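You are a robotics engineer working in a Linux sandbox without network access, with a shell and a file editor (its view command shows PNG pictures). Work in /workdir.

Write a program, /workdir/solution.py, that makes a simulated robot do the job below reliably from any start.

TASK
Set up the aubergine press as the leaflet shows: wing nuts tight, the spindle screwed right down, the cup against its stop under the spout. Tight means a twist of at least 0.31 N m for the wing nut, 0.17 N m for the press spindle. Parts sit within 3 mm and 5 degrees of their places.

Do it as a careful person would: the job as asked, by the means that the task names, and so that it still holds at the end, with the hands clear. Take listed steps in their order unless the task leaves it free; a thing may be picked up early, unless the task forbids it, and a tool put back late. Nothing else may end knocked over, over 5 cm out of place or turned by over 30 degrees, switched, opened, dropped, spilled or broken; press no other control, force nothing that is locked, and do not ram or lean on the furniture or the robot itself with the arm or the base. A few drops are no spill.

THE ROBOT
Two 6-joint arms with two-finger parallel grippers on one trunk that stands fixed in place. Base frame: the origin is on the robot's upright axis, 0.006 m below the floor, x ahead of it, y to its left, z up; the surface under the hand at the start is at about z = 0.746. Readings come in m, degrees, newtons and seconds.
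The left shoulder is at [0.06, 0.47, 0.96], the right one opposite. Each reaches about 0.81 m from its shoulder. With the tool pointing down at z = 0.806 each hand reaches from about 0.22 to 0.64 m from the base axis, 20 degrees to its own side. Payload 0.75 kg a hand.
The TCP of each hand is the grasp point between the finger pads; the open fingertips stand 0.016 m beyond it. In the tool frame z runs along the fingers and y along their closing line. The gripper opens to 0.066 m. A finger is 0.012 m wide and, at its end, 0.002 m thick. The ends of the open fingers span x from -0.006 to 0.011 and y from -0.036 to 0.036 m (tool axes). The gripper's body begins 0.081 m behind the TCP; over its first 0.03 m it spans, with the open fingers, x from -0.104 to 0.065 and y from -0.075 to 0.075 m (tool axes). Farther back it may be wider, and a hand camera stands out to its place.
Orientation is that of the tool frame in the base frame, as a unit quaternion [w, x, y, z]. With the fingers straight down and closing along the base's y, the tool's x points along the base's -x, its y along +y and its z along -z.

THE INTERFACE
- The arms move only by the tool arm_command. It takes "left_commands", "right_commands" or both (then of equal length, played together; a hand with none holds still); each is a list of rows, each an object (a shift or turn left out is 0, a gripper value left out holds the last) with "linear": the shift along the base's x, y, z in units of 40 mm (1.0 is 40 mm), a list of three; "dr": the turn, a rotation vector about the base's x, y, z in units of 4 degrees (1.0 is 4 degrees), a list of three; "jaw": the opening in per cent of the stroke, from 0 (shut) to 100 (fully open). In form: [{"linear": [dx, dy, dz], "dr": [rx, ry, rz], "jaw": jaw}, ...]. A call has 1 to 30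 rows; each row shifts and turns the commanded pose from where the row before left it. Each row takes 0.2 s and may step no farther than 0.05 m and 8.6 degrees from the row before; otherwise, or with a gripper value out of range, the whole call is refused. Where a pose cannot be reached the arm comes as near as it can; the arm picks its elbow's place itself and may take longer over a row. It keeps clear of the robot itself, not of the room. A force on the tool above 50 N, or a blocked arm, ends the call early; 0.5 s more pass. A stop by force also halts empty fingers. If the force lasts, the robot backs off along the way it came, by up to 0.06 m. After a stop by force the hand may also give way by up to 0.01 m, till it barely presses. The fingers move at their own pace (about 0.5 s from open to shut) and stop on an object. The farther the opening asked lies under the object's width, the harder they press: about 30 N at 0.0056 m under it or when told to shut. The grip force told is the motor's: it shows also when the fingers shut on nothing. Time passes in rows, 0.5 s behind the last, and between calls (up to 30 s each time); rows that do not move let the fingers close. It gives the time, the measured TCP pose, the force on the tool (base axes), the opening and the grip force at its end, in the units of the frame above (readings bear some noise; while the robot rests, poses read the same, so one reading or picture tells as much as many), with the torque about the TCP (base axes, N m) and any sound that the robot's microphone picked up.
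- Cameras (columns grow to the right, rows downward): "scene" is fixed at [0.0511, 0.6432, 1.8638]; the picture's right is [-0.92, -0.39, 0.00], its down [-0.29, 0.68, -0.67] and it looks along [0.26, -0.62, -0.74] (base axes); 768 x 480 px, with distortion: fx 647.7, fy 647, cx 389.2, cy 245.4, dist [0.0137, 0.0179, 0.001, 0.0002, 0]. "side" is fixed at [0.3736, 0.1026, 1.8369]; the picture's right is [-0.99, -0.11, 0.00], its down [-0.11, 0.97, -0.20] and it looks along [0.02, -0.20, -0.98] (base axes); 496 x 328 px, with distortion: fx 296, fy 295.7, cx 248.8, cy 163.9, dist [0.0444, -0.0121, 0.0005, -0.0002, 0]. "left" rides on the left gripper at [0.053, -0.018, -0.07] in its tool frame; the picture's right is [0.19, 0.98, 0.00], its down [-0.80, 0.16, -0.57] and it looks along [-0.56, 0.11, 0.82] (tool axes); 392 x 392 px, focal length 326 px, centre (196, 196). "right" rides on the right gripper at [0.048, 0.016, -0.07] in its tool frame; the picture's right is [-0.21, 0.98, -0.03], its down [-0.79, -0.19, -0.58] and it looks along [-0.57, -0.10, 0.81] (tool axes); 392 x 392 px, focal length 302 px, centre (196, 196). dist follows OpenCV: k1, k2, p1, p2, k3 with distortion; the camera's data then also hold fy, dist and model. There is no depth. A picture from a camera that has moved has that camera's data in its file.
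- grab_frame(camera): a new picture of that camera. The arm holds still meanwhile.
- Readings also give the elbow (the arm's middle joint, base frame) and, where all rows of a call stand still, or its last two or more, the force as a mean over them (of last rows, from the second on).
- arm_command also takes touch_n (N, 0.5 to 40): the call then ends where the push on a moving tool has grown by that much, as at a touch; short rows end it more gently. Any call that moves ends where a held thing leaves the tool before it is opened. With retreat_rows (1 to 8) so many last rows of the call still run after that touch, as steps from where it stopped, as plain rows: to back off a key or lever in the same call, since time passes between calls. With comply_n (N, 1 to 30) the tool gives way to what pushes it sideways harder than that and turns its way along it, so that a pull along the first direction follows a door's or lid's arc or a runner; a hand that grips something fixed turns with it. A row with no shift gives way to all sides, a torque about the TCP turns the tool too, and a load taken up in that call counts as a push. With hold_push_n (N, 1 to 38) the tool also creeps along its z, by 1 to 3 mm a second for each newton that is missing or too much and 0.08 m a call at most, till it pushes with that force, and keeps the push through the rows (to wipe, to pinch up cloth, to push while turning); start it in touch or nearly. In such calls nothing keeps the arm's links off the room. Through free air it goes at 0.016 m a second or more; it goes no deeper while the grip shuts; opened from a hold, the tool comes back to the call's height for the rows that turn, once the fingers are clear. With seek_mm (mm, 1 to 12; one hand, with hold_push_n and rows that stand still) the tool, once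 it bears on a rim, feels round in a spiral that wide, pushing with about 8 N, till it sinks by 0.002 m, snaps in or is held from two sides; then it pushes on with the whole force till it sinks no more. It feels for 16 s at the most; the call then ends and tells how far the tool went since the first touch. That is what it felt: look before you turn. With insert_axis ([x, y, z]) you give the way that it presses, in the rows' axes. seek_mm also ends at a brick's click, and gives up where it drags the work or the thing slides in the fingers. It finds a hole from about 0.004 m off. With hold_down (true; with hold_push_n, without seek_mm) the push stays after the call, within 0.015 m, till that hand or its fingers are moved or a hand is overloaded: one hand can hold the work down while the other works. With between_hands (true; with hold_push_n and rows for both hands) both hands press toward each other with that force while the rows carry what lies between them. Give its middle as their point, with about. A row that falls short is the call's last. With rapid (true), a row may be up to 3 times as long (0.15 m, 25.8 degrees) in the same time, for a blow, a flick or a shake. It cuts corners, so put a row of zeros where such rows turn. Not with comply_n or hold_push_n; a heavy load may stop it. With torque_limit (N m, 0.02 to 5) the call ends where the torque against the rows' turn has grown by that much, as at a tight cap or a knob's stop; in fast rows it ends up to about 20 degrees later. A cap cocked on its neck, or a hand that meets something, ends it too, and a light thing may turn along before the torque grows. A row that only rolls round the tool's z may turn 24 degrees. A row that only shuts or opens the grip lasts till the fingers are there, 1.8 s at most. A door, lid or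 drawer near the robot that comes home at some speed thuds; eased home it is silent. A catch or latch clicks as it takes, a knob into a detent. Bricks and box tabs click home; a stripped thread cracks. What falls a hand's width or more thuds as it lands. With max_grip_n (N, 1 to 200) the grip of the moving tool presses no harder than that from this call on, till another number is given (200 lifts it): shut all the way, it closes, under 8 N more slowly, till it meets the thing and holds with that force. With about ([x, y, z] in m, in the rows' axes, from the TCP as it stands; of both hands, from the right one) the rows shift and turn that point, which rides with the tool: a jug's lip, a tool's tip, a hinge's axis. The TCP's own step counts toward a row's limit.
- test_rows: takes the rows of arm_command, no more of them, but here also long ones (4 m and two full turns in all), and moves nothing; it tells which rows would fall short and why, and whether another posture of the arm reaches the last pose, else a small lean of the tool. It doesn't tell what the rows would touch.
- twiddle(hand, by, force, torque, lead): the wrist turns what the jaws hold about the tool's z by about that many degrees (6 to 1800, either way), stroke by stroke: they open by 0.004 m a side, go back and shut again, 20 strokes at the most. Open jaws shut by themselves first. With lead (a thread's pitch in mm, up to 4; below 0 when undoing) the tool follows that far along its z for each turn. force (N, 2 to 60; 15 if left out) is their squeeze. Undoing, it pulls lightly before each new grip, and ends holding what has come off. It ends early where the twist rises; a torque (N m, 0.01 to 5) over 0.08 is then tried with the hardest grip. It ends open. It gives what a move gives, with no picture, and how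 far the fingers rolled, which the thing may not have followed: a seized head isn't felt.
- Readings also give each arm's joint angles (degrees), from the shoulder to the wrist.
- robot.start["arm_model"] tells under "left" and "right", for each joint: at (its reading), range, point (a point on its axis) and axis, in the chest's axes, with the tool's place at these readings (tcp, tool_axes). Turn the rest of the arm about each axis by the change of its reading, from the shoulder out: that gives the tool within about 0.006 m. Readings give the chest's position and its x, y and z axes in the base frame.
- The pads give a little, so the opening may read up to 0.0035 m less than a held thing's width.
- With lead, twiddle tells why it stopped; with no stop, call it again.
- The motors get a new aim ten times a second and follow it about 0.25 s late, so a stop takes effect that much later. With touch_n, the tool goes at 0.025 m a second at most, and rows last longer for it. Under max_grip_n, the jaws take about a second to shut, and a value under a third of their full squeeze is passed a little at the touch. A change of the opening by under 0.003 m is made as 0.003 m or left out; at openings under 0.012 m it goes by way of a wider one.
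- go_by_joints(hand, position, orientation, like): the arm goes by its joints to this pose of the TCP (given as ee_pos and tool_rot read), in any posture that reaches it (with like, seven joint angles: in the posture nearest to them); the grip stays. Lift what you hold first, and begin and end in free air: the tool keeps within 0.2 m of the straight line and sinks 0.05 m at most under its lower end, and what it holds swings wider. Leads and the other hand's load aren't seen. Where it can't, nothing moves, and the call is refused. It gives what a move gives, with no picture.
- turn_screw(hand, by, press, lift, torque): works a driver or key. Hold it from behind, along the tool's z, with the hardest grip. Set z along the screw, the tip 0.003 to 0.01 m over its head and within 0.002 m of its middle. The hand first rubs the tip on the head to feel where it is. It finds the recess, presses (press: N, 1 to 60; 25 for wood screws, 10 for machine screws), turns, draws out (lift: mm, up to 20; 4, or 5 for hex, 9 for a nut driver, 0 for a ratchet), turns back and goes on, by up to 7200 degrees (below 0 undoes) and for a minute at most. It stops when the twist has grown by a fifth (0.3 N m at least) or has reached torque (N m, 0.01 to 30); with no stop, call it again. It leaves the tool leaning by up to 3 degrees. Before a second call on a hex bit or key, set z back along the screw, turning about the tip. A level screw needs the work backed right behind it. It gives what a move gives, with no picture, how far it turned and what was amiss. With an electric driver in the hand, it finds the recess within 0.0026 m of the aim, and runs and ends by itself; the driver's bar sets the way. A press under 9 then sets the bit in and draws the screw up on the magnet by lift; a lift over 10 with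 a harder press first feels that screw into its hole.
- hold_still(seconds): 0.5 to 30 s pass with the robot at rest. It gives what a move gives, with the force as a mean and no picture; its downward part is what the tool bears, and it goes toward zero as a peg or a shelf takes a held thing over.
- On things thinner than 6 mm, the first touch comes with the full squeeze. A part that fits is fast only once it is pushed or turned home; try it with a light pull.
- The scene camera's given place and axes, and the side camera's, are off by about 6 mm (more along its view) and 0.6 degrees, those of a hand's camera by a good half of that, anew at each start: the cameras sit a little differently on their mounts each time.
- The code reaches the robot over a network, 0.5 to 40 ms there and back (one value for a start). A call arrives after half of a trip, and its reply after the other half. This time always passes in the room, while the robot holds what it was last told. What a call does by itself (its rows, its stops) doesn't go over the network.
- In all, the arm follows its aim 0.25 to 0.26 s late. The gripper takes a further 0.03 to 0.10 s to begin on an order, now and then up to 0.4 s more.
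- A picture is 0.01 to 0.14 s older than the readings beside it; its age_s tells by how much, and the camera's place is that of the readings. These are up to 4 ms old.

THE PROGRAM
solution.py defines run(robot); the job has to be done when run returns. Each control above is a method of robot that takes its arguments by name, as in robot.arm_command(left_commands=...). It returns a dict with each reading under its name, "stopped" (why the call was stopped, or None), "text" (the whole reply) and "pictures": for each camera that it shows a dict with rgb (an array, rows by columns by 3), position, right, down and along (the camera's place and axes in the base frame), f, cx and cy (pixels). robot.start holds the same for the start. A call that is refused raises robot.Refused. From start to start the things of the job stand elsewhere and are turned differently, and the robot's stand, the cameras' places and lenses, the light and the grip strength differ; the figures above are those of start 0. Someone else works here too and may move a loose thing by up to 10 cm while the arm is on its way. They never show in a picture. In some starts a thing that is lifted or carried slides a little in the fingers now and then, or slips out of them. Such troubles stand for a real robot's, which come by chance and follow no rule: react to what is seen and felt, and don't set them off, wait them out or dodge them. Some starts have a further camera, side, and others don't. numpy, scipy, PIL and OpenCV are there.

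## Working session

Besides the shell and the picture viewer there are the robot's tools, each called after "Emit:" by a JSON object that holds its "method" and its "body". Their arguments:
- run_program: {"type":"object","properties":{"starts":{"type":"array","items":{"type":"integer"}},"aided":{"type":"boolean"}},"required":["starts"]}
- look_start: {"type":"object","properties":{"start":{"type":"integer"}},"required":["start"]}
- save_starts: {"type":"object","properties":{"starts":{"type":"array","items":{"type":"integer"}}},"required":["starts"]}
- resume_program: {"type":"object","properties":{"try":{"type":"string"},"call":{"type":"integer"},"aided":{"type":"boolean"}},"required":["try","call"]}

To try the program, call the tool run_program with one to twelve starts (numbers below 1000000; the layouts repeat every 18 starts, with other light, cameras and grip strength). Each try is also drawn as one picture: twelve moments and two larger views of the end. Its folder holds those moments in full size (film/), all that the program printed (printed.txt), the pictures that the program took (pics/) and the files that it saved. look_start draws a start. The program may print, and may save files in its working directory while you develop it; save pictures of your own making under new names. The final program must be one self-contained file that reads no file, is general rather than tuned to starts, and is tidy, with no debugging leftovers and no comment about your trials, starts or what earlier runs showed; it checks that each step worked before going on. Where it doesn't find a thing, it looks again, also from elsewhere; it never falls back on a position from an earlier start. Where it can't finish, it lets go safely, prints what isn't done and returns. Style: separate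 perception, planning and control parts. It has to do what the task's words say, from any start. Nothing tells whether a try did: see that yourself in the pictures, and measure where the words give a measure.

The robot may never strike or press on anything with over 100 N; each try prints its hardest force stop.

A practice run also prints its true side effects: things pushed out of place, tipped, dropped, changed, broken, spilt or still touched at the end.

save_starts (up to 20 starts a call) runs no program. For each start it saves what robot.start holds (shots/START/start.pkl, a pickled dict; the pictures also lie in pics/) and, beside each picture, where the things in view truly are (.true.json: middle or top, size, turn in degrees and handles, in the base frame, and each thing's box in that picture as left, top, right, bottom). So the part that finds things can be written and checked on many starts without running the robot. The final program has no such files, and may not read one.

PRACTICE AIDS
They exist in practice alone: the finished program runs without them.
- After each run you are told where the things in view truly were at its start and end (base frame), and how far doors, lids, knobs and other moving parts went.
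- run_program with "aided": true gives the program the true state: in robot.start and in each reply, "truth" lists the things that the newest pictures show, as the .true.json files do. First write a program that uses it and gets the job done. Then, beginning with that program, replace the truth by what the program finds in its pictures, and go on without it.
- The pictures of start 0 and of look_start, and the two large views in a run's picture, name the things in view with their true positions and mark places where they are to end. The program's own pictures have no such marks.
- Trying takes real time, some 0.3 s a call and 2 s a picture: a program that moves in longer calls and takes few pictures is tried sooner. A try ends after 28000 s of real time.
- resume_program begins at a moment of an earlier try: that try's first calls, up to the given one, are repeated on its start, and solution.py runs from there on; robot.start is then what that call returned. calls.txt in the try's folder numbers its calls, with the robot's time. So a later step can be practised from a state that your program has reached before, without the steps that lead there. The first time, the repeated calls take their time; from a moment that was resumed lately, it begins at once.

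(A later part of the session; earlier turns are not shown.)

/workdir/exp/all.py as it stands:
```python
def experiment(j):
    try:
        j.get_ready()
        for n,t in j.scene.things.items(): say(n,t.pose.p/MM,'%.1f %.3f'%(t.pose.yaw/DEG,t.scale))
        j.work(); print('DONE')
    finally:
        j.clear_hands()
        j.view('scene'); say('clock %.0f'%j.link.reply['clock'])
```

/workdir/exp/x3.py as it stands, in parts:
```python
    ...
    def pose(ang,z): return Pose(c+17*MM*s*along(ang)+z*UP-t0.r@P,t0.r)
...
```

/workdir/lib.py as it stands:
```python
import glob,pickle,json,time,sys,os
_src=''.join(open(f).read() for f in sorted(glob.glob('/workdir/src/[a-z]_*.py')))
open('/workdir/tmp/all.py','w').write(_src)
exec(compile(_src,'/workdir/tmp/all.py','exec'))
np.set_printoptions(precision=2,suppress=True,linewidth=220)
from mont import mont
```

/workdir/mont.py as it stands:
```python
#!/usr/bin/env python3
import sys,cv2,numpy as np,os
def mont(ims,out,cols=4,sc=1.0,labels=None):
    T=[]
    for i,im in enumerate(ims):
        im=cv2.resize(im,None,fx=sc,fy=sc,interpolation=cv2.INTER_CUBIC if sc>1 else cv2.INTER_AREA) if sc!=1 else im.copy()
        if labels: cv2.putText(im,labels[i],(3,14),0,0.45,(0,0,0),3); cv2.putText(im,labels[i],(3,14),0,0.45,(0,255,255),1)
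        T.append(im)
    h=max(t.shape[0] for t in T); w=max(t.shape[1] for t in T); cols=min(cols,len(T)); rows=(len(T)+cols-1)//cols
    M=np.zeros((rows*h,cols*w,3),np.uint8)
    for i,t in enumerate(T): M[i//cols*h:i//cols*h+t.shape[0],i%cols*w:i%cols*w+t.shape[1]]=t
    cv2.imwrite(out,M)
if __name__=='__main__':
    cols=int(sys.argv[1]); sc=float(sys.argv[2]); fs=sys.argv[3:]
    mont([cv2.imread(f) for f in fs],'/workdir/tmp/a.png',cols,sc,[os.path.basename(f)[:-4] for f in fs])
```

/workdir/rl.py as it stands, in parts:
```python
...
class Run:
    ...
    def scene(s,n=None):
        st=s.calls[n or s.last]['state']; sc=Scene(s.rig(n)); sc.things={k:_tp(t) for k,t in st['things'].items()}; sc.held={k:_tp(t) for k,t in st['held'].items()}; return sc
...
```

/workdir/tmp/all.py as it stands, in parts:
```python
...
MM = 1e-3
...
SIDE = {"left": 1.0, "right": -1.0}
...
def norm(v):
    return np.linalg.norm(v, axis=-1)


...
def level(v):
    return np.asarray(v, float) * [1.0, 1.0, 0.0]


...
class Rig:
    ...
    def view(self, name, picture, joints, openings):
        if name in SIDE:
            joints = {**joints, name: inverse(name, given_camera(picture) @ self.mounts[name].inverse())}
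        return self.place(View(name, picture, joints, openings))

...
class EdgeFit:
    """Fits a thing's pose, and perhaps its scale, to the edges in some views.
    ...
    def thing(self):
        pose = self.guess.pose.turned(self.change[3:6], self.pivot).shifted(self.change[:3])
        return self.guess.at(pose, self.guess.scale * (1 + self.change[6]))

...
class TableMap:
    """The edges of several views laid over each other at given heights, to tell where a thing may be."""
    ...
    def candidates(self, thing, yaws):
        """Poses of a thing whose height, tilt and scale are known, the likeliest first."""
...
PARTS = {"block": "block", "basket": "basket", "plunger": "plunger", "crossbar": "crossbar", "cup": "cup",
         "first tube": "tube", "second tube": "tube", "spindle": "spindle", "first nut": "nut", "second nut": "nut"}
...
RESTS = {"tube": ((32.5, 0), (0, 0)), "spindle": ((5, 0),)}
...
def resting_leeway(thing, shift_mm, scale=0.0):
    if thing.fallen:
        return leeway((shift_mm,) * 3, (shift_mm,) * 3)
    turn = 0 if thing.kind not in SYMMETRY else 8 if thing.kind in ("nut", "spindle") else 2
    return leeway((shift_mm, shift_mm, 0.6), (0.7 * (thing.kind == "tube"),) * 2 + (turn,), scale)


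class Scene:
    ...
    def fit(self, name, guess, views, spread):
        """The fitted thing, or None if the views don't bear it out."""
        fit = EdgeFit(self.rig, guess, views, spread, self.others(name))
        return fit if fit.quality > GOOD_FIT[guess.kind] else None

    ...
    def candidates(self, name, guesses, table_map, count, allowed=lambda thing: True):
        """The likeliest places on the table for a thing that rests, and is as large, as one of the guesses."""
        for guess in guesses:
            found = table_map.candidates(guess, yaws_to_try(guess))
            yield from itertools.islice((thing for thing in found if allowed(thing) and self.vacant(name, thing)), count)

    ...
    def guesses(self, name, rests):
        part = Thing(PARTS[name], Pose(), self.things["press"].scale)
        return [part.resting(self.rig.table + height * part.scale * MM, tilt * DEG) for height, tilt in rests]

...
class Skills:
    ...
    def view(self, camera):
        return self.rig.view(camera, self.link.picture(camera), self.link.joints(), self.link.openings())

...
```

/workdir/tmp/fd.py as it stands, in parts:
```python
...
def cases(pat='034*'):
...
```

```bash
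cd /workdir && cat > tmp/x.py <<'E'
from tmp.fd import *
import lib
np.set_printoptions(precision=0,suppress=True,linewidth=250)
for R,n,name,V,W,T in cases(sys.argv[1]):
    sc=R.scene(n); sc.things.pop('real bar'); rig=sc.rig; sc.first_views=R.views(0,60,rig)
    kind=PARTS[name]; last=sc.things.pop(name)
    print('==',R.d[-7:],name,[t['tilt'] for t in T]); t0=time.time()
    fixed=[R.view(k,rig) for k in W if R.vi[k][0] not in SIDE]
    for tag,views in (('loc',[R.view(k,rig) for k in V]+fixed),('sur',[R.view(k,rig) for k in W])):
        tm=TableMap(rig,views); out=[]
        for c in sc.candidates(name,sc.guesses(name,RESTS[kind]),tm,4):
            f=sc.fit(name,c,views,resting_leeway(c,4))
            if f:
                b=EdgeFit(rig,f.thing,sc.first_views,resting_leeway(f.thing,0.2),f.others)
                out.append((-f.quality,'%s d%.0f q%.2f w%.2f n%d b%.2f'%('TRUE' if min(norm(mid(f.thing)-t['centre']) for t in T)<9*MM else 'x',norm(level(f.thing.pose.p-last.pose.p))/MM,f.quality,f.weakest,f.count,b.quality)))
        print('   ',tag,' | '.join(o[1] for o in sorted(out)[:4]),flush=True)
E
(timeout 550 ./py tmp/x.py '034_start[0-2]' > tmp/o1.txt 2>&1 &  timeout 550 ./py tmp/x.py '034_start[4-7]' > tmp/o2.txt 2>&1; wait); cat tmp/o1.txt tmp/o2.txt
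```

```text
== _start0 first tube [0, 0]
    loc TRUE d11 q0.79 w0.74 n494 b0.62 | x d223 q0.50 w0.49 n206 b0.33
    sur TRUE d10 q0.82 w0.74 n760 b0.64
== _start0 second tube [0, 0]
    loc TRUE d38 q0.81 w0.76 n493 b0.66 | TRUE d103 q0.65 w0.59 n494 b0.73
    sur TRUE d38 q0.82 w0.77 n762 b0.66 | TRUE d103 q0.75 w0.46 n718 b0.73
== _start0 spindle [76]
    loc x d504 q0.62 w0.62 n79 b0.46 | x d503 q0.56 w0.56 n79 b0.40
    sur 
== _start1 first tube [90, 0]
    loc x d286 q0.55 w0.55 n96 b0.29 | x d216 q0.54 w0.43 n114 b0.31 | x d281 q0.54 w0.54 n102 b0.28
    sur 
== _start1 second tube [90, 90]
    loc x d219 q0.53 w0.40 n126 b0.32 | x d280 q0.52 w0.52 n96 b0.28 | x d274 q0.52 w0.52 n102 b0.29 | x d220 q0.51 w0.49 n118 b0.29
    sur 
== _start1 spindle [76]
    loc 
    sur 
== _start2 first tube [0, 0]
    loc TRUE d62 q0.82 w0.80 n447 b0.19 | x d203 q0.62 w0.62 n97 b0.43 | x d201 q0.58 w0.48 n111 b0.38 | x d62 q0.53 w0.43 n459 b0.20
    sur TRUE d62 q0.84 w0.80 n957 b0.19
== _start2 second tube [84, 96]
    loc x d234 q0.61 w0.61 n103 b0.34 | x d234 q0.61 w0.61 n97 b0.40
    sur 
== _start2 spindle [76]
    loc 
    sur 
== _start4 first tube [0, 0]
    loc TRUE d67 q0.85 w0.82 n436 b0.22 | x d200 q0.54 w0.54 n99 b0.31 | x d270 q0.52 w0.47 n192 b0.33 | x d268 q0.51 w0.46 n206 b0.33
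    sur TRUE d67 q0.91 w0.85 n1200 b0.22
== _start4 second tube [0, 0]
    loc TRUE d50 q0.86 w0.84 n497 b0.25 | TRUE d76 q0.83 w0.64 n437 b0.22
    sur TRUE d50 q0.88 w0.83 n995 b0.24 | TRUE d76 q0.87 w0.69 n1198 b0.22
== _start4 spindle [3]
    loc TRUE d64 q0.73 w0.71 n252 b0.69
    sur TRUE d64 q0.79 w0.72 n316 b0.67
== _start5 first tube [0, 0]
    loc TRUE d6 q0.77 w0.66 n459 b0.82 | x d232 q0.58 w0.58 n87 b0.41 | x d238 q0.55 w0.55 n103 b0.43 | x d205 q0.51 w0.51 n103 b0.33
    sur TRUE d6 q0.81 w0.66 n700 b0.82
== _start5 second tube [0, 90]
    loc TRUE d63 q0.83 w0.77 n501 b0.24 | x d201 q0.56 w0.47 n103 b0.41 | x d235 q0.54 w0.54 n103 b0.34 | x d243 q0.53 w0.53 n87 b0.28
    sur TRUE d63 q0.84 w0.77 n972 b0.23
== _start5 spindle [76]
    loc x d618 q0.59 w0.59 n38 b0.36
    sur 
== _start6 first tube [0, 0]
    loc TRUE d7 q0.83 w0.82 n453 b0.85
    sur TRUE d7 q0.86 w0.82 n1008 b0.86
== _start6 second tube [0, 90]
    loc TRUE d61 q0.82 w0.72 n477 b0.86
    sur TRUE d61 q0.83 w0.72 n1011 b0.86
== _start6 spindle [0]
    loc TRUE d3 q0.84 w0.84 n321 b0.75 | x d602 q0.56 w0.56 n76 b0.36 | x d771 q0.52 w0.43 n74 b0.33
    sur TRUE d3 q0.84 w0.82 n530 b0.75
== _start7 first tube [0, 0]
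    loc TRUE d17 q0.78 w0.73 n494 b0.67
    sur TRUE d17 q0.82 w0.73 n888 b0.65
== _start7 second tube [0, 90]
    loc 
    sur 
== _start7 spindle [6]
    loc TRUE d36 q0.70 w0.70 n248 b0.54 | x d559 q0.64 w0.64 n75 b0.46
    sur TRUE d36 q0.73 w0.69 n497 b0.56
```

```bash
cd /workdir && wc -l src/*.py && cat src/e_scene.py
```

```text
   180 src/a_geom.py
   200 src/b_shapes.py
   277 src/c_calib.py
   233 src/d_vision.py
   110 src/e_scene.py
   422 src/f_plan.py
   226 src/g_control.py
   468 src/h_job.py
   159 src/i_steps.py
    93 src/kin.py
  2368 total


# ======================================================================================
# Perception: what stands where
# ======================================================================================

PARTS = {"block": "block", "basket": "basket", "plunger": "plunger", "crossbar": "crossbar", "cup": "cup",
         "first tube": "tube", "second tube": "tube", "spindle": "spindle", "first nut": "nut", "second nut": "nut"}
# How a part may rest, as a rule and after a fall: the height of what bears it (mm) and its tilt (degrees).
RESTS = {"tube": ((32.5, 0), (0, 0)), "spindle": ((5, 0),)}
FALLS = {"tube": ((0, 90), (0, 76), (PLATE_TOP, 86)), "spindle": ((0, 76), (0, 94), (0, 112), (PLATE_TOP, 76))}
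GOOD_FIT = {"press": 0.55, "leaflet": 0.4, "block": 0.58, "crossbar": 0.66, "basket": 0.55, "plunger": 0.55,
            "cup": 0.55, "tube": 0.5, "spindle": 0.52, "nut": 0.54}


def yaws_to_try(thing):
    period = SYMMETRY.get(thing.kind)
    if thing.fallen:
        return np.radians(np.arange(0, 360, 5))
    if period == 360:
        return np.radians(np.arange(-45, 46, 3))
    return np.radians(np.arange(0, period, 15 if thing.kind in ("nut", "spindle") else 3)) if period else [0.0]


def resting_leeway(thing, shift_mm, scale=0.0):
    if thing.fallen:
        return leeway((shift_mm,) * 3, (shift_mm,) * 3)
    turn = 0 if thing.kind not in SYMMETRY else 8 if thing.kind in ("nut", "spindle") else 2
    return leeway((shift_mm, shift_mm, 0.6), (0.7 * (thing.kind == "tube"),) * 2 + (turn,), scale)


class Scene:
    """The things that stand somewhere, by name, and those in the hands, in their tool frames."""

    def __init__(self, rig):
        self.rig, self.things, self.held, self.loose = rig, {}, {}, set(PARTS)
        self.first_views = []

    def others(self, name):
        return [thing for other, thing in self.things.items() if other != name]

    def fit(self, name, guess, views, spread):
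        """The fitted thing, or None if the views don't bear it out."""
        fit = EdgeFit(self.rig, guess, views, spread, self.others(name))
        return fit if fit.quality > GOOD_FIT[guess.kind] else None

    def vacant(self, name, guess):
        """Whether no other thing takes up that place."""
        return all(np.mean(other.distance(guess.surface()) < 4 * MM) < 0.45 for other in self.others(name))

    def candidates(self, name, guesses, table_map, count, allowed=lambda thing: True):
        """The likeliest places on the table for a thing that rests, and is as large, as one of the guesses."""
        for guess in guesses:
            found = table_map.candidates(guess, yaws_to_try(guess))
            yield from itertools.islice((thing for thing in found if allowed(thing) and self.vacant(name, thing)), count)

    def search(self, name, guesses, table_map, allowed=lambda thing: True, scale_spread=0.0):
        """Looks all over the table for an upright thing; tells whether it was found."""
        fits = [self.fit(name, candidate, table_map.views, resting_leeway(candidate, 4, scale_spread))
                for candidate in self.candidates(name, guesses, table_map, 4, allowed)]
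        best = max(filter(None, fits), key=lambda fit: fit.quality * fit.count ** 0.1, default=None)
        if best:
            self.things[name] = best.thing
        return bool(best)

    def guesses(self, name, rests):
        part = Thing(PARTS[name], Pose(), self.things["press"].scale)
        return [part.resting(self.rig.table + height * part.scale * MM, tilt * DEG) for height, tilt in rests]

    def search_part(self, name, table_map):
        return self.search(name, self.guesses(name, RESTS.get(PARTS[name], [(0, 0)])), table_map)

    def search_dropped(self, name, table_map):
        """Looks for a part however it may have landed, by edges that the first pictures of the table don't have."""
        guesses, best = self.guesses(name, ((0, 0), (PLATE_TOP, 0), *FALLS.get(PARTS[name], ()))), (0.2, None)
        for candidate in self.candidates(name, guesses, table_map, 8):
            fit = self.fit(name, candidate, table_map.views, leeway((5, 5, 5), (4, 4, 4)))
            fit = fit and self.fit(name, fit.thing, table_map.views, leeway((2, 2, 2), (2, 2, 2)))
            if fit:
                before = EdgeFit(self.rig, fit.thing, self.first_views, resting_leeway(fit.thing, 0.2), fit.others)
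                say("dropped?", fit.thing.point(0, 0, 79 if fit.thing.kind == "tube" else 47) / MM, "tilt %.0f q%.2f n%d before %.2f" % (fit.thing.pose.tilt / DEG, fit.quality, fit.count, before.quality))
                best = max(best, (fit.quality - max(before.quality, 0.3), fit.thing), key=lambda option: option[0])
        if best[1]:
            self.things[name] = best[1]
        return bool(best[1])

    def has_gone(self, name, views, share=0.85):
        """Whether the views show the thing's place well, but not the thing."""
        fit = EdgeFit(self.rig, self.things[name], views, resting_leeway(self.things[name], 2), self.others(name))
        return fit.count > 100 and fit.quality < share * GOOD_FIT[PARTS[name]]

    def search_again(self, name, views, thorough=False):
        """Looks for a thing that has moved, and for the loose things that moved with it; tells whether it was found."""
        names = [other for other in PARTS if other == name or other in self.loose and self.has_gone(other, views)]
        last, table_map = {other: self.things.pop(other) for other in names}, TableMap(self.rig, views)
        missing = [other for other in names if not self.search_part(other, table_map)]
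        missing = [other for other in missing if not (thorough and self.search_dropped(other, table_map))]
        self.things.update({other: last[other] for other in missing})
        return name not in missing

    def search_all(self, views):
        """Looks for the press and all about it; gives the names of the parts that are missing."""
        table_map, floor = TableMap(self.rig, views), Pose(self.rig.table * UP)
        self.things.clear()
        self.first_views = views
        if not self.search("press", [Thing("press", floor, s) for s in (0.92, 1.0)], table_map, scale_spread=0.03):
            return ["press"]
        self.search("leaflet", [Thing("leaflet", floor, s) for s in (0.96, 1.0, 1.04)], table_map,
                    lambda thing: self.things["press"].pose.local(thing.pose.p)[0] > 0.15, 0.02)
        return [name for name in PARTS if not self.search_part(name, table_map)]
```

```bash
cd /workdir && cat src/f_plan.py
```

```text
# ======================================================================================
# Planning
# ======================================================================================

Grip = namedtuple("Grip", "point turn pad width cost", defaults=(0.0,))
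Grip.__doc__ = """A way to hold a thing (mm, degrees): its point between the pads, the tool's heading from its x axis,
how far that point lies behind the fingertips, and its width there."""
Handling = namedtuple("Handling", "grips leans force lift")
Handling.__doc__ = """How a kind of thing is carried: the tool's leans, best first, the squeeze (N), the lift (mm)."""
Thread = namedtuple("Thread", "pitch travel")
Thread.__doc__ = """How far a thing sinks with each turn, and from where it is set on to where it is tight (mm)."""
Place = namedtuple("Place", "poses entry sweep", defaults=(0.0,))
Place.__doc__ = """One end of a carry: poses that will do, the offset of the way in, a turn to leave room for."""
Hold = namedtuple("Hold", "cost hand grip tool")
Hold.__doc__ = """A grip by one hand at one lean; tool is the tool's pose in the thing's frame."""
Leg = namedtuple("Leg", "cost hold start goal")
Leg.__doc__ = """One carry, with the thing's pose at each end."""
Stance = namedtuple("Stance", "hand lean heading")
Stance.__doc__ = """The hand that screws a thing, the tool's lean, and the heading from which strokes are counted."""

BOSS, WING_TIPS, KNOB = Grip((0, 0, 8.5), 0, 3, 18), Grip((0, 0, 14.5), 90, 7, 46), Grip((0, 0, 87), 30, 10, 50)
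HANDLING = {
    "basket": Handling([Grip((0, y, 70), 0, 12, 4) for y in (47.4, -47.4)], (10, 20, 30, 38, 45), 200, 35),
    "plunger": Handling([Grip((0, 0, 37), 0, 7, 30)], (25, 35, 42, 46, 50, 54, 12, 0), 200, 30),
    "tube": Handling([Grip((0, 0, 140), 0, 12, 20)], (50, 60, 40, 70, 30, 78, 20), 200, 45),
    "crossbar": Handling([Grip((-x, 0, 9), 0, 4, 34, 0.02 * x) for x in (0, 14, 28)],
                         (20, 30, 38, 44, 49, 10), 200, 35),
    "nut": Handling([BOSS._replace(turn=a, cost=0.04 * abs(a)) for a in (0, -14, 14)]
                    + [WING_TIPS._replace(turn=90 + a, cost=1.2 + 0.1 * abs(a)) for a in (0, -8, 8)],
                    (15, 22, 28, 34, 40, 46, 5), 200, 30),
    "spindle": Handling([KNOB], (15, 25, 32, 39, 46, 53, 60, 5), 200, 50),
    "cup": Handling([Grip((0, 0, 31), 0, 9, 55)], (30, 38, 43, 48, 20, 53, 10), 15, 30),
}
THREADS = {"nut": Thread(1.25, 8.3), "spindle": Thread(2.0, 20.0)}
JOINT_LOW = np.radians([-167, -96, 30, -167, 15, -167])
JOINT_HIGH = np.radians([167, 67, 165, 167, 119, 167])
JOINT_RAMP = np.radians([15, 8, 25, 15, 20, 15])
PAD_MIDDLE, FINGERTIP = 3.0, 16.0
FINGER_END = np.array([PAD_MIDDLE, 0.0, FINGERTIP]) * MM
WING_SPOT = np.array([16.5, 6.0, 13.0])  # where the fingers' end is as it pushes a wing: along it, behind it, up (mm)
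PRESS_SPOT = np.array([18.0, 2.2, 14.0])  # where a finger's edge meets a wing to force it on (mm)
WING_GAP, SWEEP_END, KNOB_SWING = 18 * DEG, 8 * DEG, 30 * DEG
BASKET_WEIGHT = 6.3  # N at the most; the other parts are light
HOVER = 24 * MM
RELAY_COST = 1.5


def finger_probes():
    """Points on the skin of a finger whose pad is at y = 0."""
    zs, points = (-80, -55, -35, 16), []
    sections = np.array([(-24, 31, 6, 26), (-24, 31, 5.5, 26), (-19, 25, 3.5, 22), (-3, 9, 0, 2)])
    for z in (*range(-80, -24, 8), *range(-24, 17, 5)):
        x0, x1, y0, y1 = (np.interp(z, zs, values) for values in sections.T)
        points += [(x, y, z) for x in np.linspace(x0, x1, 2 + int((x1 - x0) / 9)) for y in (y0, y1)]
        points += [(x, (y0 + y1) / 2, z) for x in (x0, x1)]
    return np.array(points) * MM


FINGER_PROBES = finger_probes()
BODY_BALLS = np.array([(1, y, -92, 24) for y in range(-60, 61, 15)] + [(-2, 0, z, 36) for z in (-125, -150, -175)]
                      + [(-84, 0, -118, 36), (-52, 0, -122, 28)]) * MM


def joint_room(q):
    """For each joint, how far it is from full stretch, a straight wrist or its end: 0 there, 1 when well clear."""
    return np.minimum(np.minimum(q - JOINT_LOW, JOINT_HIGH - q) / JOINT_RAMP, 1)


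def strain(q):
    room = joint_room(q)
    return math.inf if room.min() < -0.15 else float(((1 - room) ** 2 - 10 * np.minimum(room, 0)).sum())


def lifting_power(hand, tool):
    """The weight (N) that the shoulder's motor can raise there, against the friction that comes with it."""
    arm_lever, load_lever = (norm(level(tool @ [0, 0, z] - shoulder(hand))) for z in (-0.1, 0.0))
    return (7.0 - 7.8 * arm_lever) / load_lever


def spun(pose, step_deg):
    """The pose turned about its own axis in steps all the way round."""
    return [pose @ Pose(r=rot_z(a * DEG)) for a in range(0, 360, step_deg)]


def approach(grasp):
    """The tool's poses on the way to a grasp: where it takes a last look, above the grasp, and the grasp."""
    above = grasp.shifted(0.028 * UP)
    return [above.shifted(-0.04 * grasp.r[:, 2]).turned(0.15 * np.cross(UP, grasp.r[:, 2])), above, grasp]


def backed_off(tool):
    return tool.shifted(-0.06 * tool.r[:, 2])


def alike(thing):
    """The poses in which the thing would look just as it does."""
    return spun(thing.pose, SYMMETRY.get(thing.kind, 10))


def grip_pose(grip, scale, lean):
    """The tool's pose in the thing's frame."""
    axes = tool_axes(grip.turn * DEG, lean)
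    return Pose((np.multiply(grip.point, scale) - axes @ [PAD_MIDDLE, 0, FINGERTIP - grip.pad]) * MM, axes)


def opening_for(grip):
    return min((grip.width + 20) * MM, JAW_STROKE)


def holds(thing):
    handling = HANDLING[thing.kind]
    return [Hold(0.08 * rank + grip.cost, hand, grip, grip_pose(grip, thing.scale, lean * DEG))
            for hand in SIDE for rank, lean in enumerate(handling.leans) for grip in handling.grips]


def best_leg(thing, takes, puts):
    """The cheapest carry, given each hold's best (cost, pose) at its two ends."""
    legs = []
    for hold, take, put in zip(holds(thing), takes, puts):
        if take and put:
            overload = max(BASKET_WEIGHT * (thing.kind == "basket") - lifting_power(hold.hand, take[1] @ hold.tool), 0)
            legs.append(Leg(hold.cost + take[0] + 1.5 * (put[0] + overload), hold, take[1], put[1]))
    return min(legs, key=lambda leg: leg.cost, default=Leg(math.inf, None, None, None))


def poke_pose(nut, stance, angle, spot=WING_SPOT):
    """The tool's pose with the end of its shut fingers behind a wing that stands at this angle."""
    axes = tool_axes(stance.heading, stance.lean)
    return Pose(nut.pose.p + rot_z(stance.heading + angle) @ spot * nut.scale * MM - axes @ FINGER_END, axes)


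def poke_place(nut, stance, tool):
    """The angle of a wing that the fingers' end touches, and how far out and how high (mm) it does so."""
    offset = (tool @ FINGER_END - nut.pose.p) / (nut.scale * MM)
    out = math.sqrt(max(norm(offset[:2]) ** 2 - WING_SPOT[1] ** 2, 0))
    angle = bearing(offset) - math.atan2(WING_SPOT[1], out) - stance.heading
    return wrap(angle - 115 * DEG) + 115 * DEG, out, offset[2]


def finger_edge(axes):
    """The front corner of the lower one of the open fingers, in the frame of a tool with these axes."""
    return np.array([-2.5, math.copysign(34, -axes[2, 1]), FINGERTIP]) * MM


def crank_pose(nut, stance):
    """The tool's pose with the edge of one open finger on the wing that lies along the nut's x axis. The finger is
    then a crank on the wrist, so the wrist's torque tells how hard it pushes."""
    way = nut.pose.yaw - 90 * DEG - stance.heading
    axes = tool_axes(stance.heading, stance.lean, -math.atan2(math.sin(way), math.cos(way) * math.cos(stance.lean)))
    return Pose(nut.point(*PRESS_SPOT) - axes @ finger_edge(axes), axes)


def stroke_start(thing, stance):
    """The angle at which the next stroke begins: behind a wing that can be pushed away, or on two flats of a knob."""
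    yaw = thing.pose.yaw - stance.heading
    if thing.kind == "nut":
        return wrap(yaw - 124 * DEG, math.pi) + 124 * DEG + WING_GAP
    return min(wrap(yaw + (KNOB.turn - 12) * DEG, 60 * DEG) + 12 * DEG, KNOB_SWING + 6 * DEG)


def working_poses(thing, stance):
    """The tool's poses while it screws a thing, from the highest to the lowest."""
    if thing.kind == "nut":
        poses, top = [poke_pose(thing, stance, angle * DEG) for angle in range(10, 231, 55)], HOVER
    else:
        poses, top = [knob_pose(thing, stance, share * KNOB_SWING) for share in np.linspace(-1.2, 1.2, 9)], 0.0
    return [pose.shifted(height * UP) for height in (top, -THREADS[thing.kind].travel * MM) for pose in poses]


def knob_pose(spindle, stance, angle):
    square = rot_z(stance.heading + angle - KNOB.turn * DEG)
    return Pose(spindle.pose.p, square) @ grip_pose(KNOB, spindle.scale, stance.lean)


def cheapest(options, extra_cost):
    """The option (cost, ...) that is cheapest once a dear extra cost is added, or None."""
    best = None
    for option in sorted((o for o in options if o[0] < math.inf), key=lambda o: o[0]):
        if best and option[0] >= best[0]:
            break
        cost = option[0] + extra_cost(*option[1:])
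        if cost < (best[0] if best else math.inf):
            best = (cost, *option[1:])
    return best


def crowding(clearance, least, ample):
    return math.inf if clearance < least else 2 * max(0.0, (ample - clearance) / (ample - least)) ** 2


class Planner:
    """Chooses grips, viewpoints and free routes. It moves nothing."""

    def __init__(self, rig, scene):
        self.rig, self.scene = rig, scene
        self.arms = {}

    def note_arms(self, joints, openings):
        self.arms = {hand: (joints[hand], openings[hand]) for hand in SIDE}

    def obstacles(self, hand=None, without=None):
        """The things about, and with a hand named, the other arm and its load."""
        things = self.scene.others(without) + [Thing("trunk", Pose())]
        if hand:
            (q, opening), load = self.arms[OTHER[hand]], self.scene.held.get(OTHER[hand])
            things += self.rig.bodies(OTHER[hand], q, opening)
            things += [load.at(self.rig.tool(OTHER[hand], q) @ load.pose)] if load else []
        return things

    def balls(self, hand, qs, opening, load):
        """Middles (posture x ball x 3) and radii of balls that cover the arm and its load."""
        finger, camera = FINGER_PROBES + [0, opening / 2, 0], self.rig.mount(hand) @ [0, 0, -13 * MM]
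        points = np.vstack([finger, finger * [1, -1, 1]] + ([load.surface()] if load else []))
        balls = np.vstack([np.pad(points, ((0, 0), (0, 1))), BODY_BALLS, [*camera, 14 * MM],
                           [32 * MM, camera[1], -84 * MM, 10 * MM]])
        middles = []
        for q in qs:
            hinges, tool = self.rig.limbs(hand, q)
            middles.append(np.vstack([tool @ balls[:, :3], np.linspace(hinges[1], hinges[2], 8)]))
        return np.array(middles), np.concatenate([balls[:, 3], np.full(8, 40 * MM)])

    def clearance(self, hand, qs, opening, obstacles, load=None, finger_bonus=0.0, floor=0.015):
        """For each posture the least distance, up to 5 cm, to the obstacles and to a floor above the table."""
        middles, radii = self.balls(hand, qs, opening, load)
        radii = np.broadcast_to(np.where(radii, radii, -finger_bonus), middles.shape[:2])
        gaps = np.minimum(middles[..., 2] - np.minimum(radii, 9 * radii) - self.rig.table - floor, 0.05)
        for thing in obstacles:
            near = thing.bounds_distance(middles) - radii < gaps.min(1, keepdims=True)
            if near.any():
                gaps[near] = np.minimum(gaps[near], thing.distance(middles[near]) - radii[near])
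        return gaps.min(1)

    def blend(self, hand, a, b):
        """Postures from a to b; a load tilts no more than it must. None if the arm can't follow them."""
        shares = np.linspace(0, 1, 3 + int(np.abs((b - a) * [1, 1, 0.7, 0.4, 0.4, 0.4]).max() / (1.2 * DEG)))
        qs = a + np.outer(shares, b - a)
        if hand in self.scene.held:
            ups = [self.rig.tool(hand, q).r[2] for q in (a, b)]
            for i, share in enumerate(shares):
                hinges, tool = self.rig.limbs(hand, qs[i])
                righting = np.cross(tool.r @ unit(ups[0] + share * (ups[1] - ups[0])), UP)
                qs[i] = self.rig.joints(hand, tool.turned(righting, hinges[2]))
            room = joint_room(qs)
            if np.abs(np.diff(qs, axis=0)).max() > 15 * DEG or room.min() < min(room[[0, -1]].min(), -0.15) - 0.2:
                return None
            if self.scene.held[hand].kind == "basket" and self.overtaxes(hand, qs):
                return None
        return qs

    def overtaxes(self, hand, qs):
        """Whether the shoulder has to raise the basket where it may be too weak, and is weaker than where it is now."""
        now, *powers = (lifting_power(hand, forward(hand, q)) for q in (self.arms[hand][0], *qs[1:]))
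        rises = np.maximum(-np.diff(qs[:, 1]), 0)
        return rises[np.less(powers, min(BASKET_WEIGHT, now - 0.1))].sum() > 1 * DEG

    def drag(self, hand):
        """The tool's pose after drawing its load over the table, past the other things, to where it lifts best."""
        (q, opening), load, options = self.arms[hand], self.scene.held[hand], []
        tool, obstacles = self.rig.tool(hand, q), self.obstacles(hand)
        for turn, length in itertools.product(range(-60, 61, 20), (0.03, 0.06, 0.09)):
            goal = tool.shifted(length * along(bearing(shoulder(hand) - tool.p) + turn * DEG))
            qs = [self.rig.joints(hand, pose) for pose in straight(tool, goal, 6)[1:]]
            options.append((max(map(strain, qs)) - lifting_power(hand, goal), goal, qs))
        best = cheapest(options, lambda goal, qs: crowding(
            self.clearance(hand, qs, opening, obstacles, load, floor=-0.05).min(), 5 * MM, 15 * MM))
        if best is None:
            raise Trouble(f"the {load.kind} can't be drawn nearer")
        return best[1]

    def retreats(self, hand, q):
        """The posture itself, and some with the tool higher and nearer to the shoulder."""
        tool = self.rig.tool(hand, q)
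        inward = unit(level(shoulder(hand) - tool.p))
        qs = [self.rig.joints(hand, tool.shifted(up * UP + back * inward))
              for up in (0.0, 0.04, 0.1, 0.18, 0.28) for back in (0.0, 0.05, 0.12, 0.22) if up or back]
        return [q] + [v for v in qs if strain(v) < math.inf]

    def route(self, hand, goal):
        """Finely spaced postures that lead the arm, with what it holds, to the goal posture."""
        (start, opening), load = self.arms[hand], self.scene.held.get(hand)
        obstacles, known = self.obstacles(hand), {}
        ends = np.array([self.rig.tool(hand, q).p for q in (start, goal)])
        end_gaps = self.clearance(hand, [start, goal], opening, obstacles, load)

        def stretch(a, b, margin):
            key = a.tobytes() + b.tobytes()
            if key not in known:
                qs, least = self.blend(hand, a, b), -1.0
                if qs is not None:
                    places = np.array([self.rig.tool(hand, q).p for q in qs])
                    gaps = self.clearance(hand, qs, opening, obstacles, load)
                    excused = (end_gaps - 2 * MM + 0.12 * norm(places[:, None] - ends)).min(1)
                    least = gaps[gaps < excused].min(initial=1.0)
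                known[key] = qs, least
            return known[key][0] if known[key][1] > margin else None

        ways = [[start, a, b, goal] for a in self.retreats(hand, start) for b in self.retreats(hand, goal)]
        ways.sort(key=lambda way: np.abs(np.diff(way, axis=0)[:, :3]).max(1).sum())
        for margin in (0.035, 0.02, 0.008):
            for way in ways:
                if all(stretch(way[i], way[i + 1], margin) is not None for i in (0, 2, 1)):
                    return np.vstack([stretch(a, b, margin) for a, b in zip(way, way[1:])])
        raise Trouble(f"the {hand} arm has no free route")

    def lookout(self, hand, points, distance, eyes=(), screens=()):
        """A posture from which the hand's camera sees the points well, and not as the eyes before did."""
        middle, obstacles, options = points.mean(0), self.obstacles(hand) + list(screens), []
        for turn, lean, far in itertools.product(range(-90, 91, 15), range(-25, 56, 16), (1, 1.3, 1.7, 2.2)):
            axes = tool_axes(bearing(middle - shoulder(hand)) + turn * DEG, lean * DEG)
            camera = Pose(r=axes) @ self.rig.mount(hand)
            ray = camera.r @ unit([0, -0.17, 1])
            q = self.rig.joints(hand, Pose(middle - far * distance * ray - camera.p, axes))
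            sameness = sum(4 * max(0.0, 1 - norm(np.cross(ray, unit(middle - eye))) / 0.75) for eye in eyes)
            cost = strain(q) + 1.5 * far + sameness + 0.3 * np.abs(q - self.arms[hand][0]).max()
            options.append((cost, q, middle - far * distance * ray))

        def hindrance(q, eye):
            cost = crowding(self.clearance(hand, [q], JAW_STROKE, obstacles)[0], 0.028, 0.045)
            if cost < math.inf:
                lifted = points + 3 * MM * unit(eye - points)
                cost += 6 * np.any([thing.hides(eye, lifted) for thing in obstacles], axis=0).mean()
            return cost

        best = cheapest(options, hindrance)
        if best is None:
            raise Trouble(f"the {hand} camera can't be brought into view")
        return best[1]

    def tightness(self, hand, qs, opening, obstacles):
        gaps = self.clearance(hand, qs, opening, obstacles, finger_bonus=3 * MM, floor=0.0)
        return crowding(gaps.min(), 3 * MM, 13 * MM)

    def best_end(self, name, hold, place):
        """The cheapest (cost, pose) among the poses at one end of a carry with this hold, or None."""
        options = []
        for pose in place.poses:
            tool = pose @ hold.tool
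            if tool.r[2, 2] < 0 and strain(self.rig.joints(hold.hand, tool)) < math.inf:
                tools = [tool.shifted(t * place.entry) for t in (1, 0.6, 0.3)] + approach(tool)
                tools += [tool.turned(t * place.sweep * UP, pose.p) for t in (0.5, 1) if place.sweep]
                qs = np.array([self.rig.joints(hold.hand, t) for t in tools])
                cost = max(map(strain, qs)) + 0.05 * (np.ptp(qs, axis=0).max() ** 4 + qs[0, 5] ** 2) + 6 * pose.tilt
                if name == "basket":  # far out, its weight adds so much friction that the arm can hardly lift it
                    cost += 200 * max(norm(level(tool.p - shoulder(hold.hand))) - 0.6, 0.0) ** 2
                options.append((cost, pose, qs))
        obstacles = self.obstacles(without=name)
        return cheapest(options, lambda pose, qs: self.tightness(hold.hand, qs, opening_for(hold.grip), obstacles))

    def ends(self, name, place):
        return [self.best_end(name, hold, place) for hold in holds(self.scene.things[name])]

    def spare_places(self, name, thing):
        """Free places on the table where both hands reach, the roomiest first."""
        obstacles, places = self.obstacles(without=name), []
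        spots = np.array(list(itertools.product(np.arange(0.25, 0.46, 0.02), np.arange(-0.14, 0.15, 0.02),
                                                [self.rig.table])))
        for yaw in range(0, 180, 20) if SYMMETRY.get(thing.kind) == 180 else [0]:
            points = spots[:, None] + thing.at(Pose(r=rot_z(yaw * DEG))).surface()[::3]
            room = np.min([obstacle.distance(points).min(1) for obstacle in obstacles], axis=0)
            for side in (-0.05, 0.05):
                best = np.argmax(np.minimum(room, 0.07) - 0.25 * norm(spots[:, :2] - [0.3, side]))
                if room[best] > 0.02:
                    places.append((room[best], Place(alike(thing.at(Pose(spots[best], rot_z(yaw * DEG)))), HOVER * UP)))
        return [place for _, place in sorted(places, key=lambda item: -item[0])]

    def carry(self, name, place):
        """The whole cost, the next carry toward the place, and the spare place where that ends, if the thing has to
        change hands or be taken anew."""
        thing = self.scene.things[name]
        takes, puts = self.ends(name, Place(alike(thing), HANDLING[thing.kind].lift * MM * UP)), self.ends(name, place)
        direct = best_leg(thing, takes, puts)
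        options = [(direct.cost, direct, None)]
        if direct.cost > RELAY_COST and thing.kind != "spindle":
            for spare in self.spare_places(name, thing):
                between = self.ends(name, spare)
                first = best_leg(thing, takes, between)
                options.append((first.cost + best_leg(thing, between, puts).cost + RELAY_COST, first, spare))
        return min(options, key=lambda option: option[0])

    def room_to_turn(self, hand, axis):
        """How far, up to a quarter turn, the tool can swing clockwise about the upright through this point."""
        (q, opening), room = self.arms[hand], 20 * DEG
        tool, obstacles = self.rig.tool(hand, q), self.obstacles(hand)
        while room < 89 * DEG:
            turned = tool.turned(-(room + 8 * DEG) * UP, axis)
            qs = [self.rig.joints(hand, turned.shifted(height * UP)) for height in (0.0, HOVER)]
            if max(map(strain, qs)) + self.tightness(hand, qs, opening + 21 * MM, obstacles) == math.inf:
                break
            room += 5 * DEG
        return room

    def stance(self, name):
        """The easiest stance from which a thing can be screwed all the way down."""
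        thing, options = self.scene.things[name], []
        for hand, lean, turn in itertools.product(SIDE, range(24, 61, 3), range(-30, 31, 10)):
            stance = Stance(hand, lean * DEG, bearing(thing.pose.p - shoulder(hand)) + turn * DEG)
            qs = [self.rig.joints(hand, pose) for pose in working_poses(thing, stance)]
            options.append((max(map(strain, qs)) + 0.025 * lean + 0.01 * abs(turn), stance, qs))
        obstacles, opening = self.obstacles(without=name), 0.0 if thing.kind == "nut" else JAW_STROKE
        best = cheapest(options, lambda stance, qs: self.tightness(stance.hand, qs[:len(qs) // 2], opening, obstacles))
        if best is None:
            raise Trouble(f"no hand can turn the {name}")
        return best[1]

    def crank(self, name):
        """How best to force a nut on: the hand, the nut's pose with the wing to push along x, and the tool's pose."""
        nut, options = self.scene.things[name], []
        for hand, wing, lean, turn in itertools.product(SIDE, alike(nut), range(24, 61, 4), range(-30, 31, 10)):
            stance = Stance(hand, lean * DEG, bearing(wing.p - shoulder(hand)) + turn * DEG)
            angle = (wing.yaw - stance.heading) / DEG % 360
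            if 40 < angle < 172:
                tool = crank_pose(nut.at(wing), stance)
                qs = [self.rig.joints(hand, pose) for pose in (backed_off(tool), tool.shifted(HOVER * UP), tool)]
                cost = 2 * max(map(strain, qs)) + 0.025 * lean + 0.005 * abs(turn) + 0.015 * abs(angle - 150)
                options.append((cost, qs, hand, wing, tool))
        obstacles = self.obstacles(without=name)
        best = cheapest(options, lambda qs, hand, *_: self.tightness(hand, qs, JAW_STROKE, obstacles))
        if best is None:
            raise Trouble(f"no hand can tighten the {name}")
        return best[2:]
```

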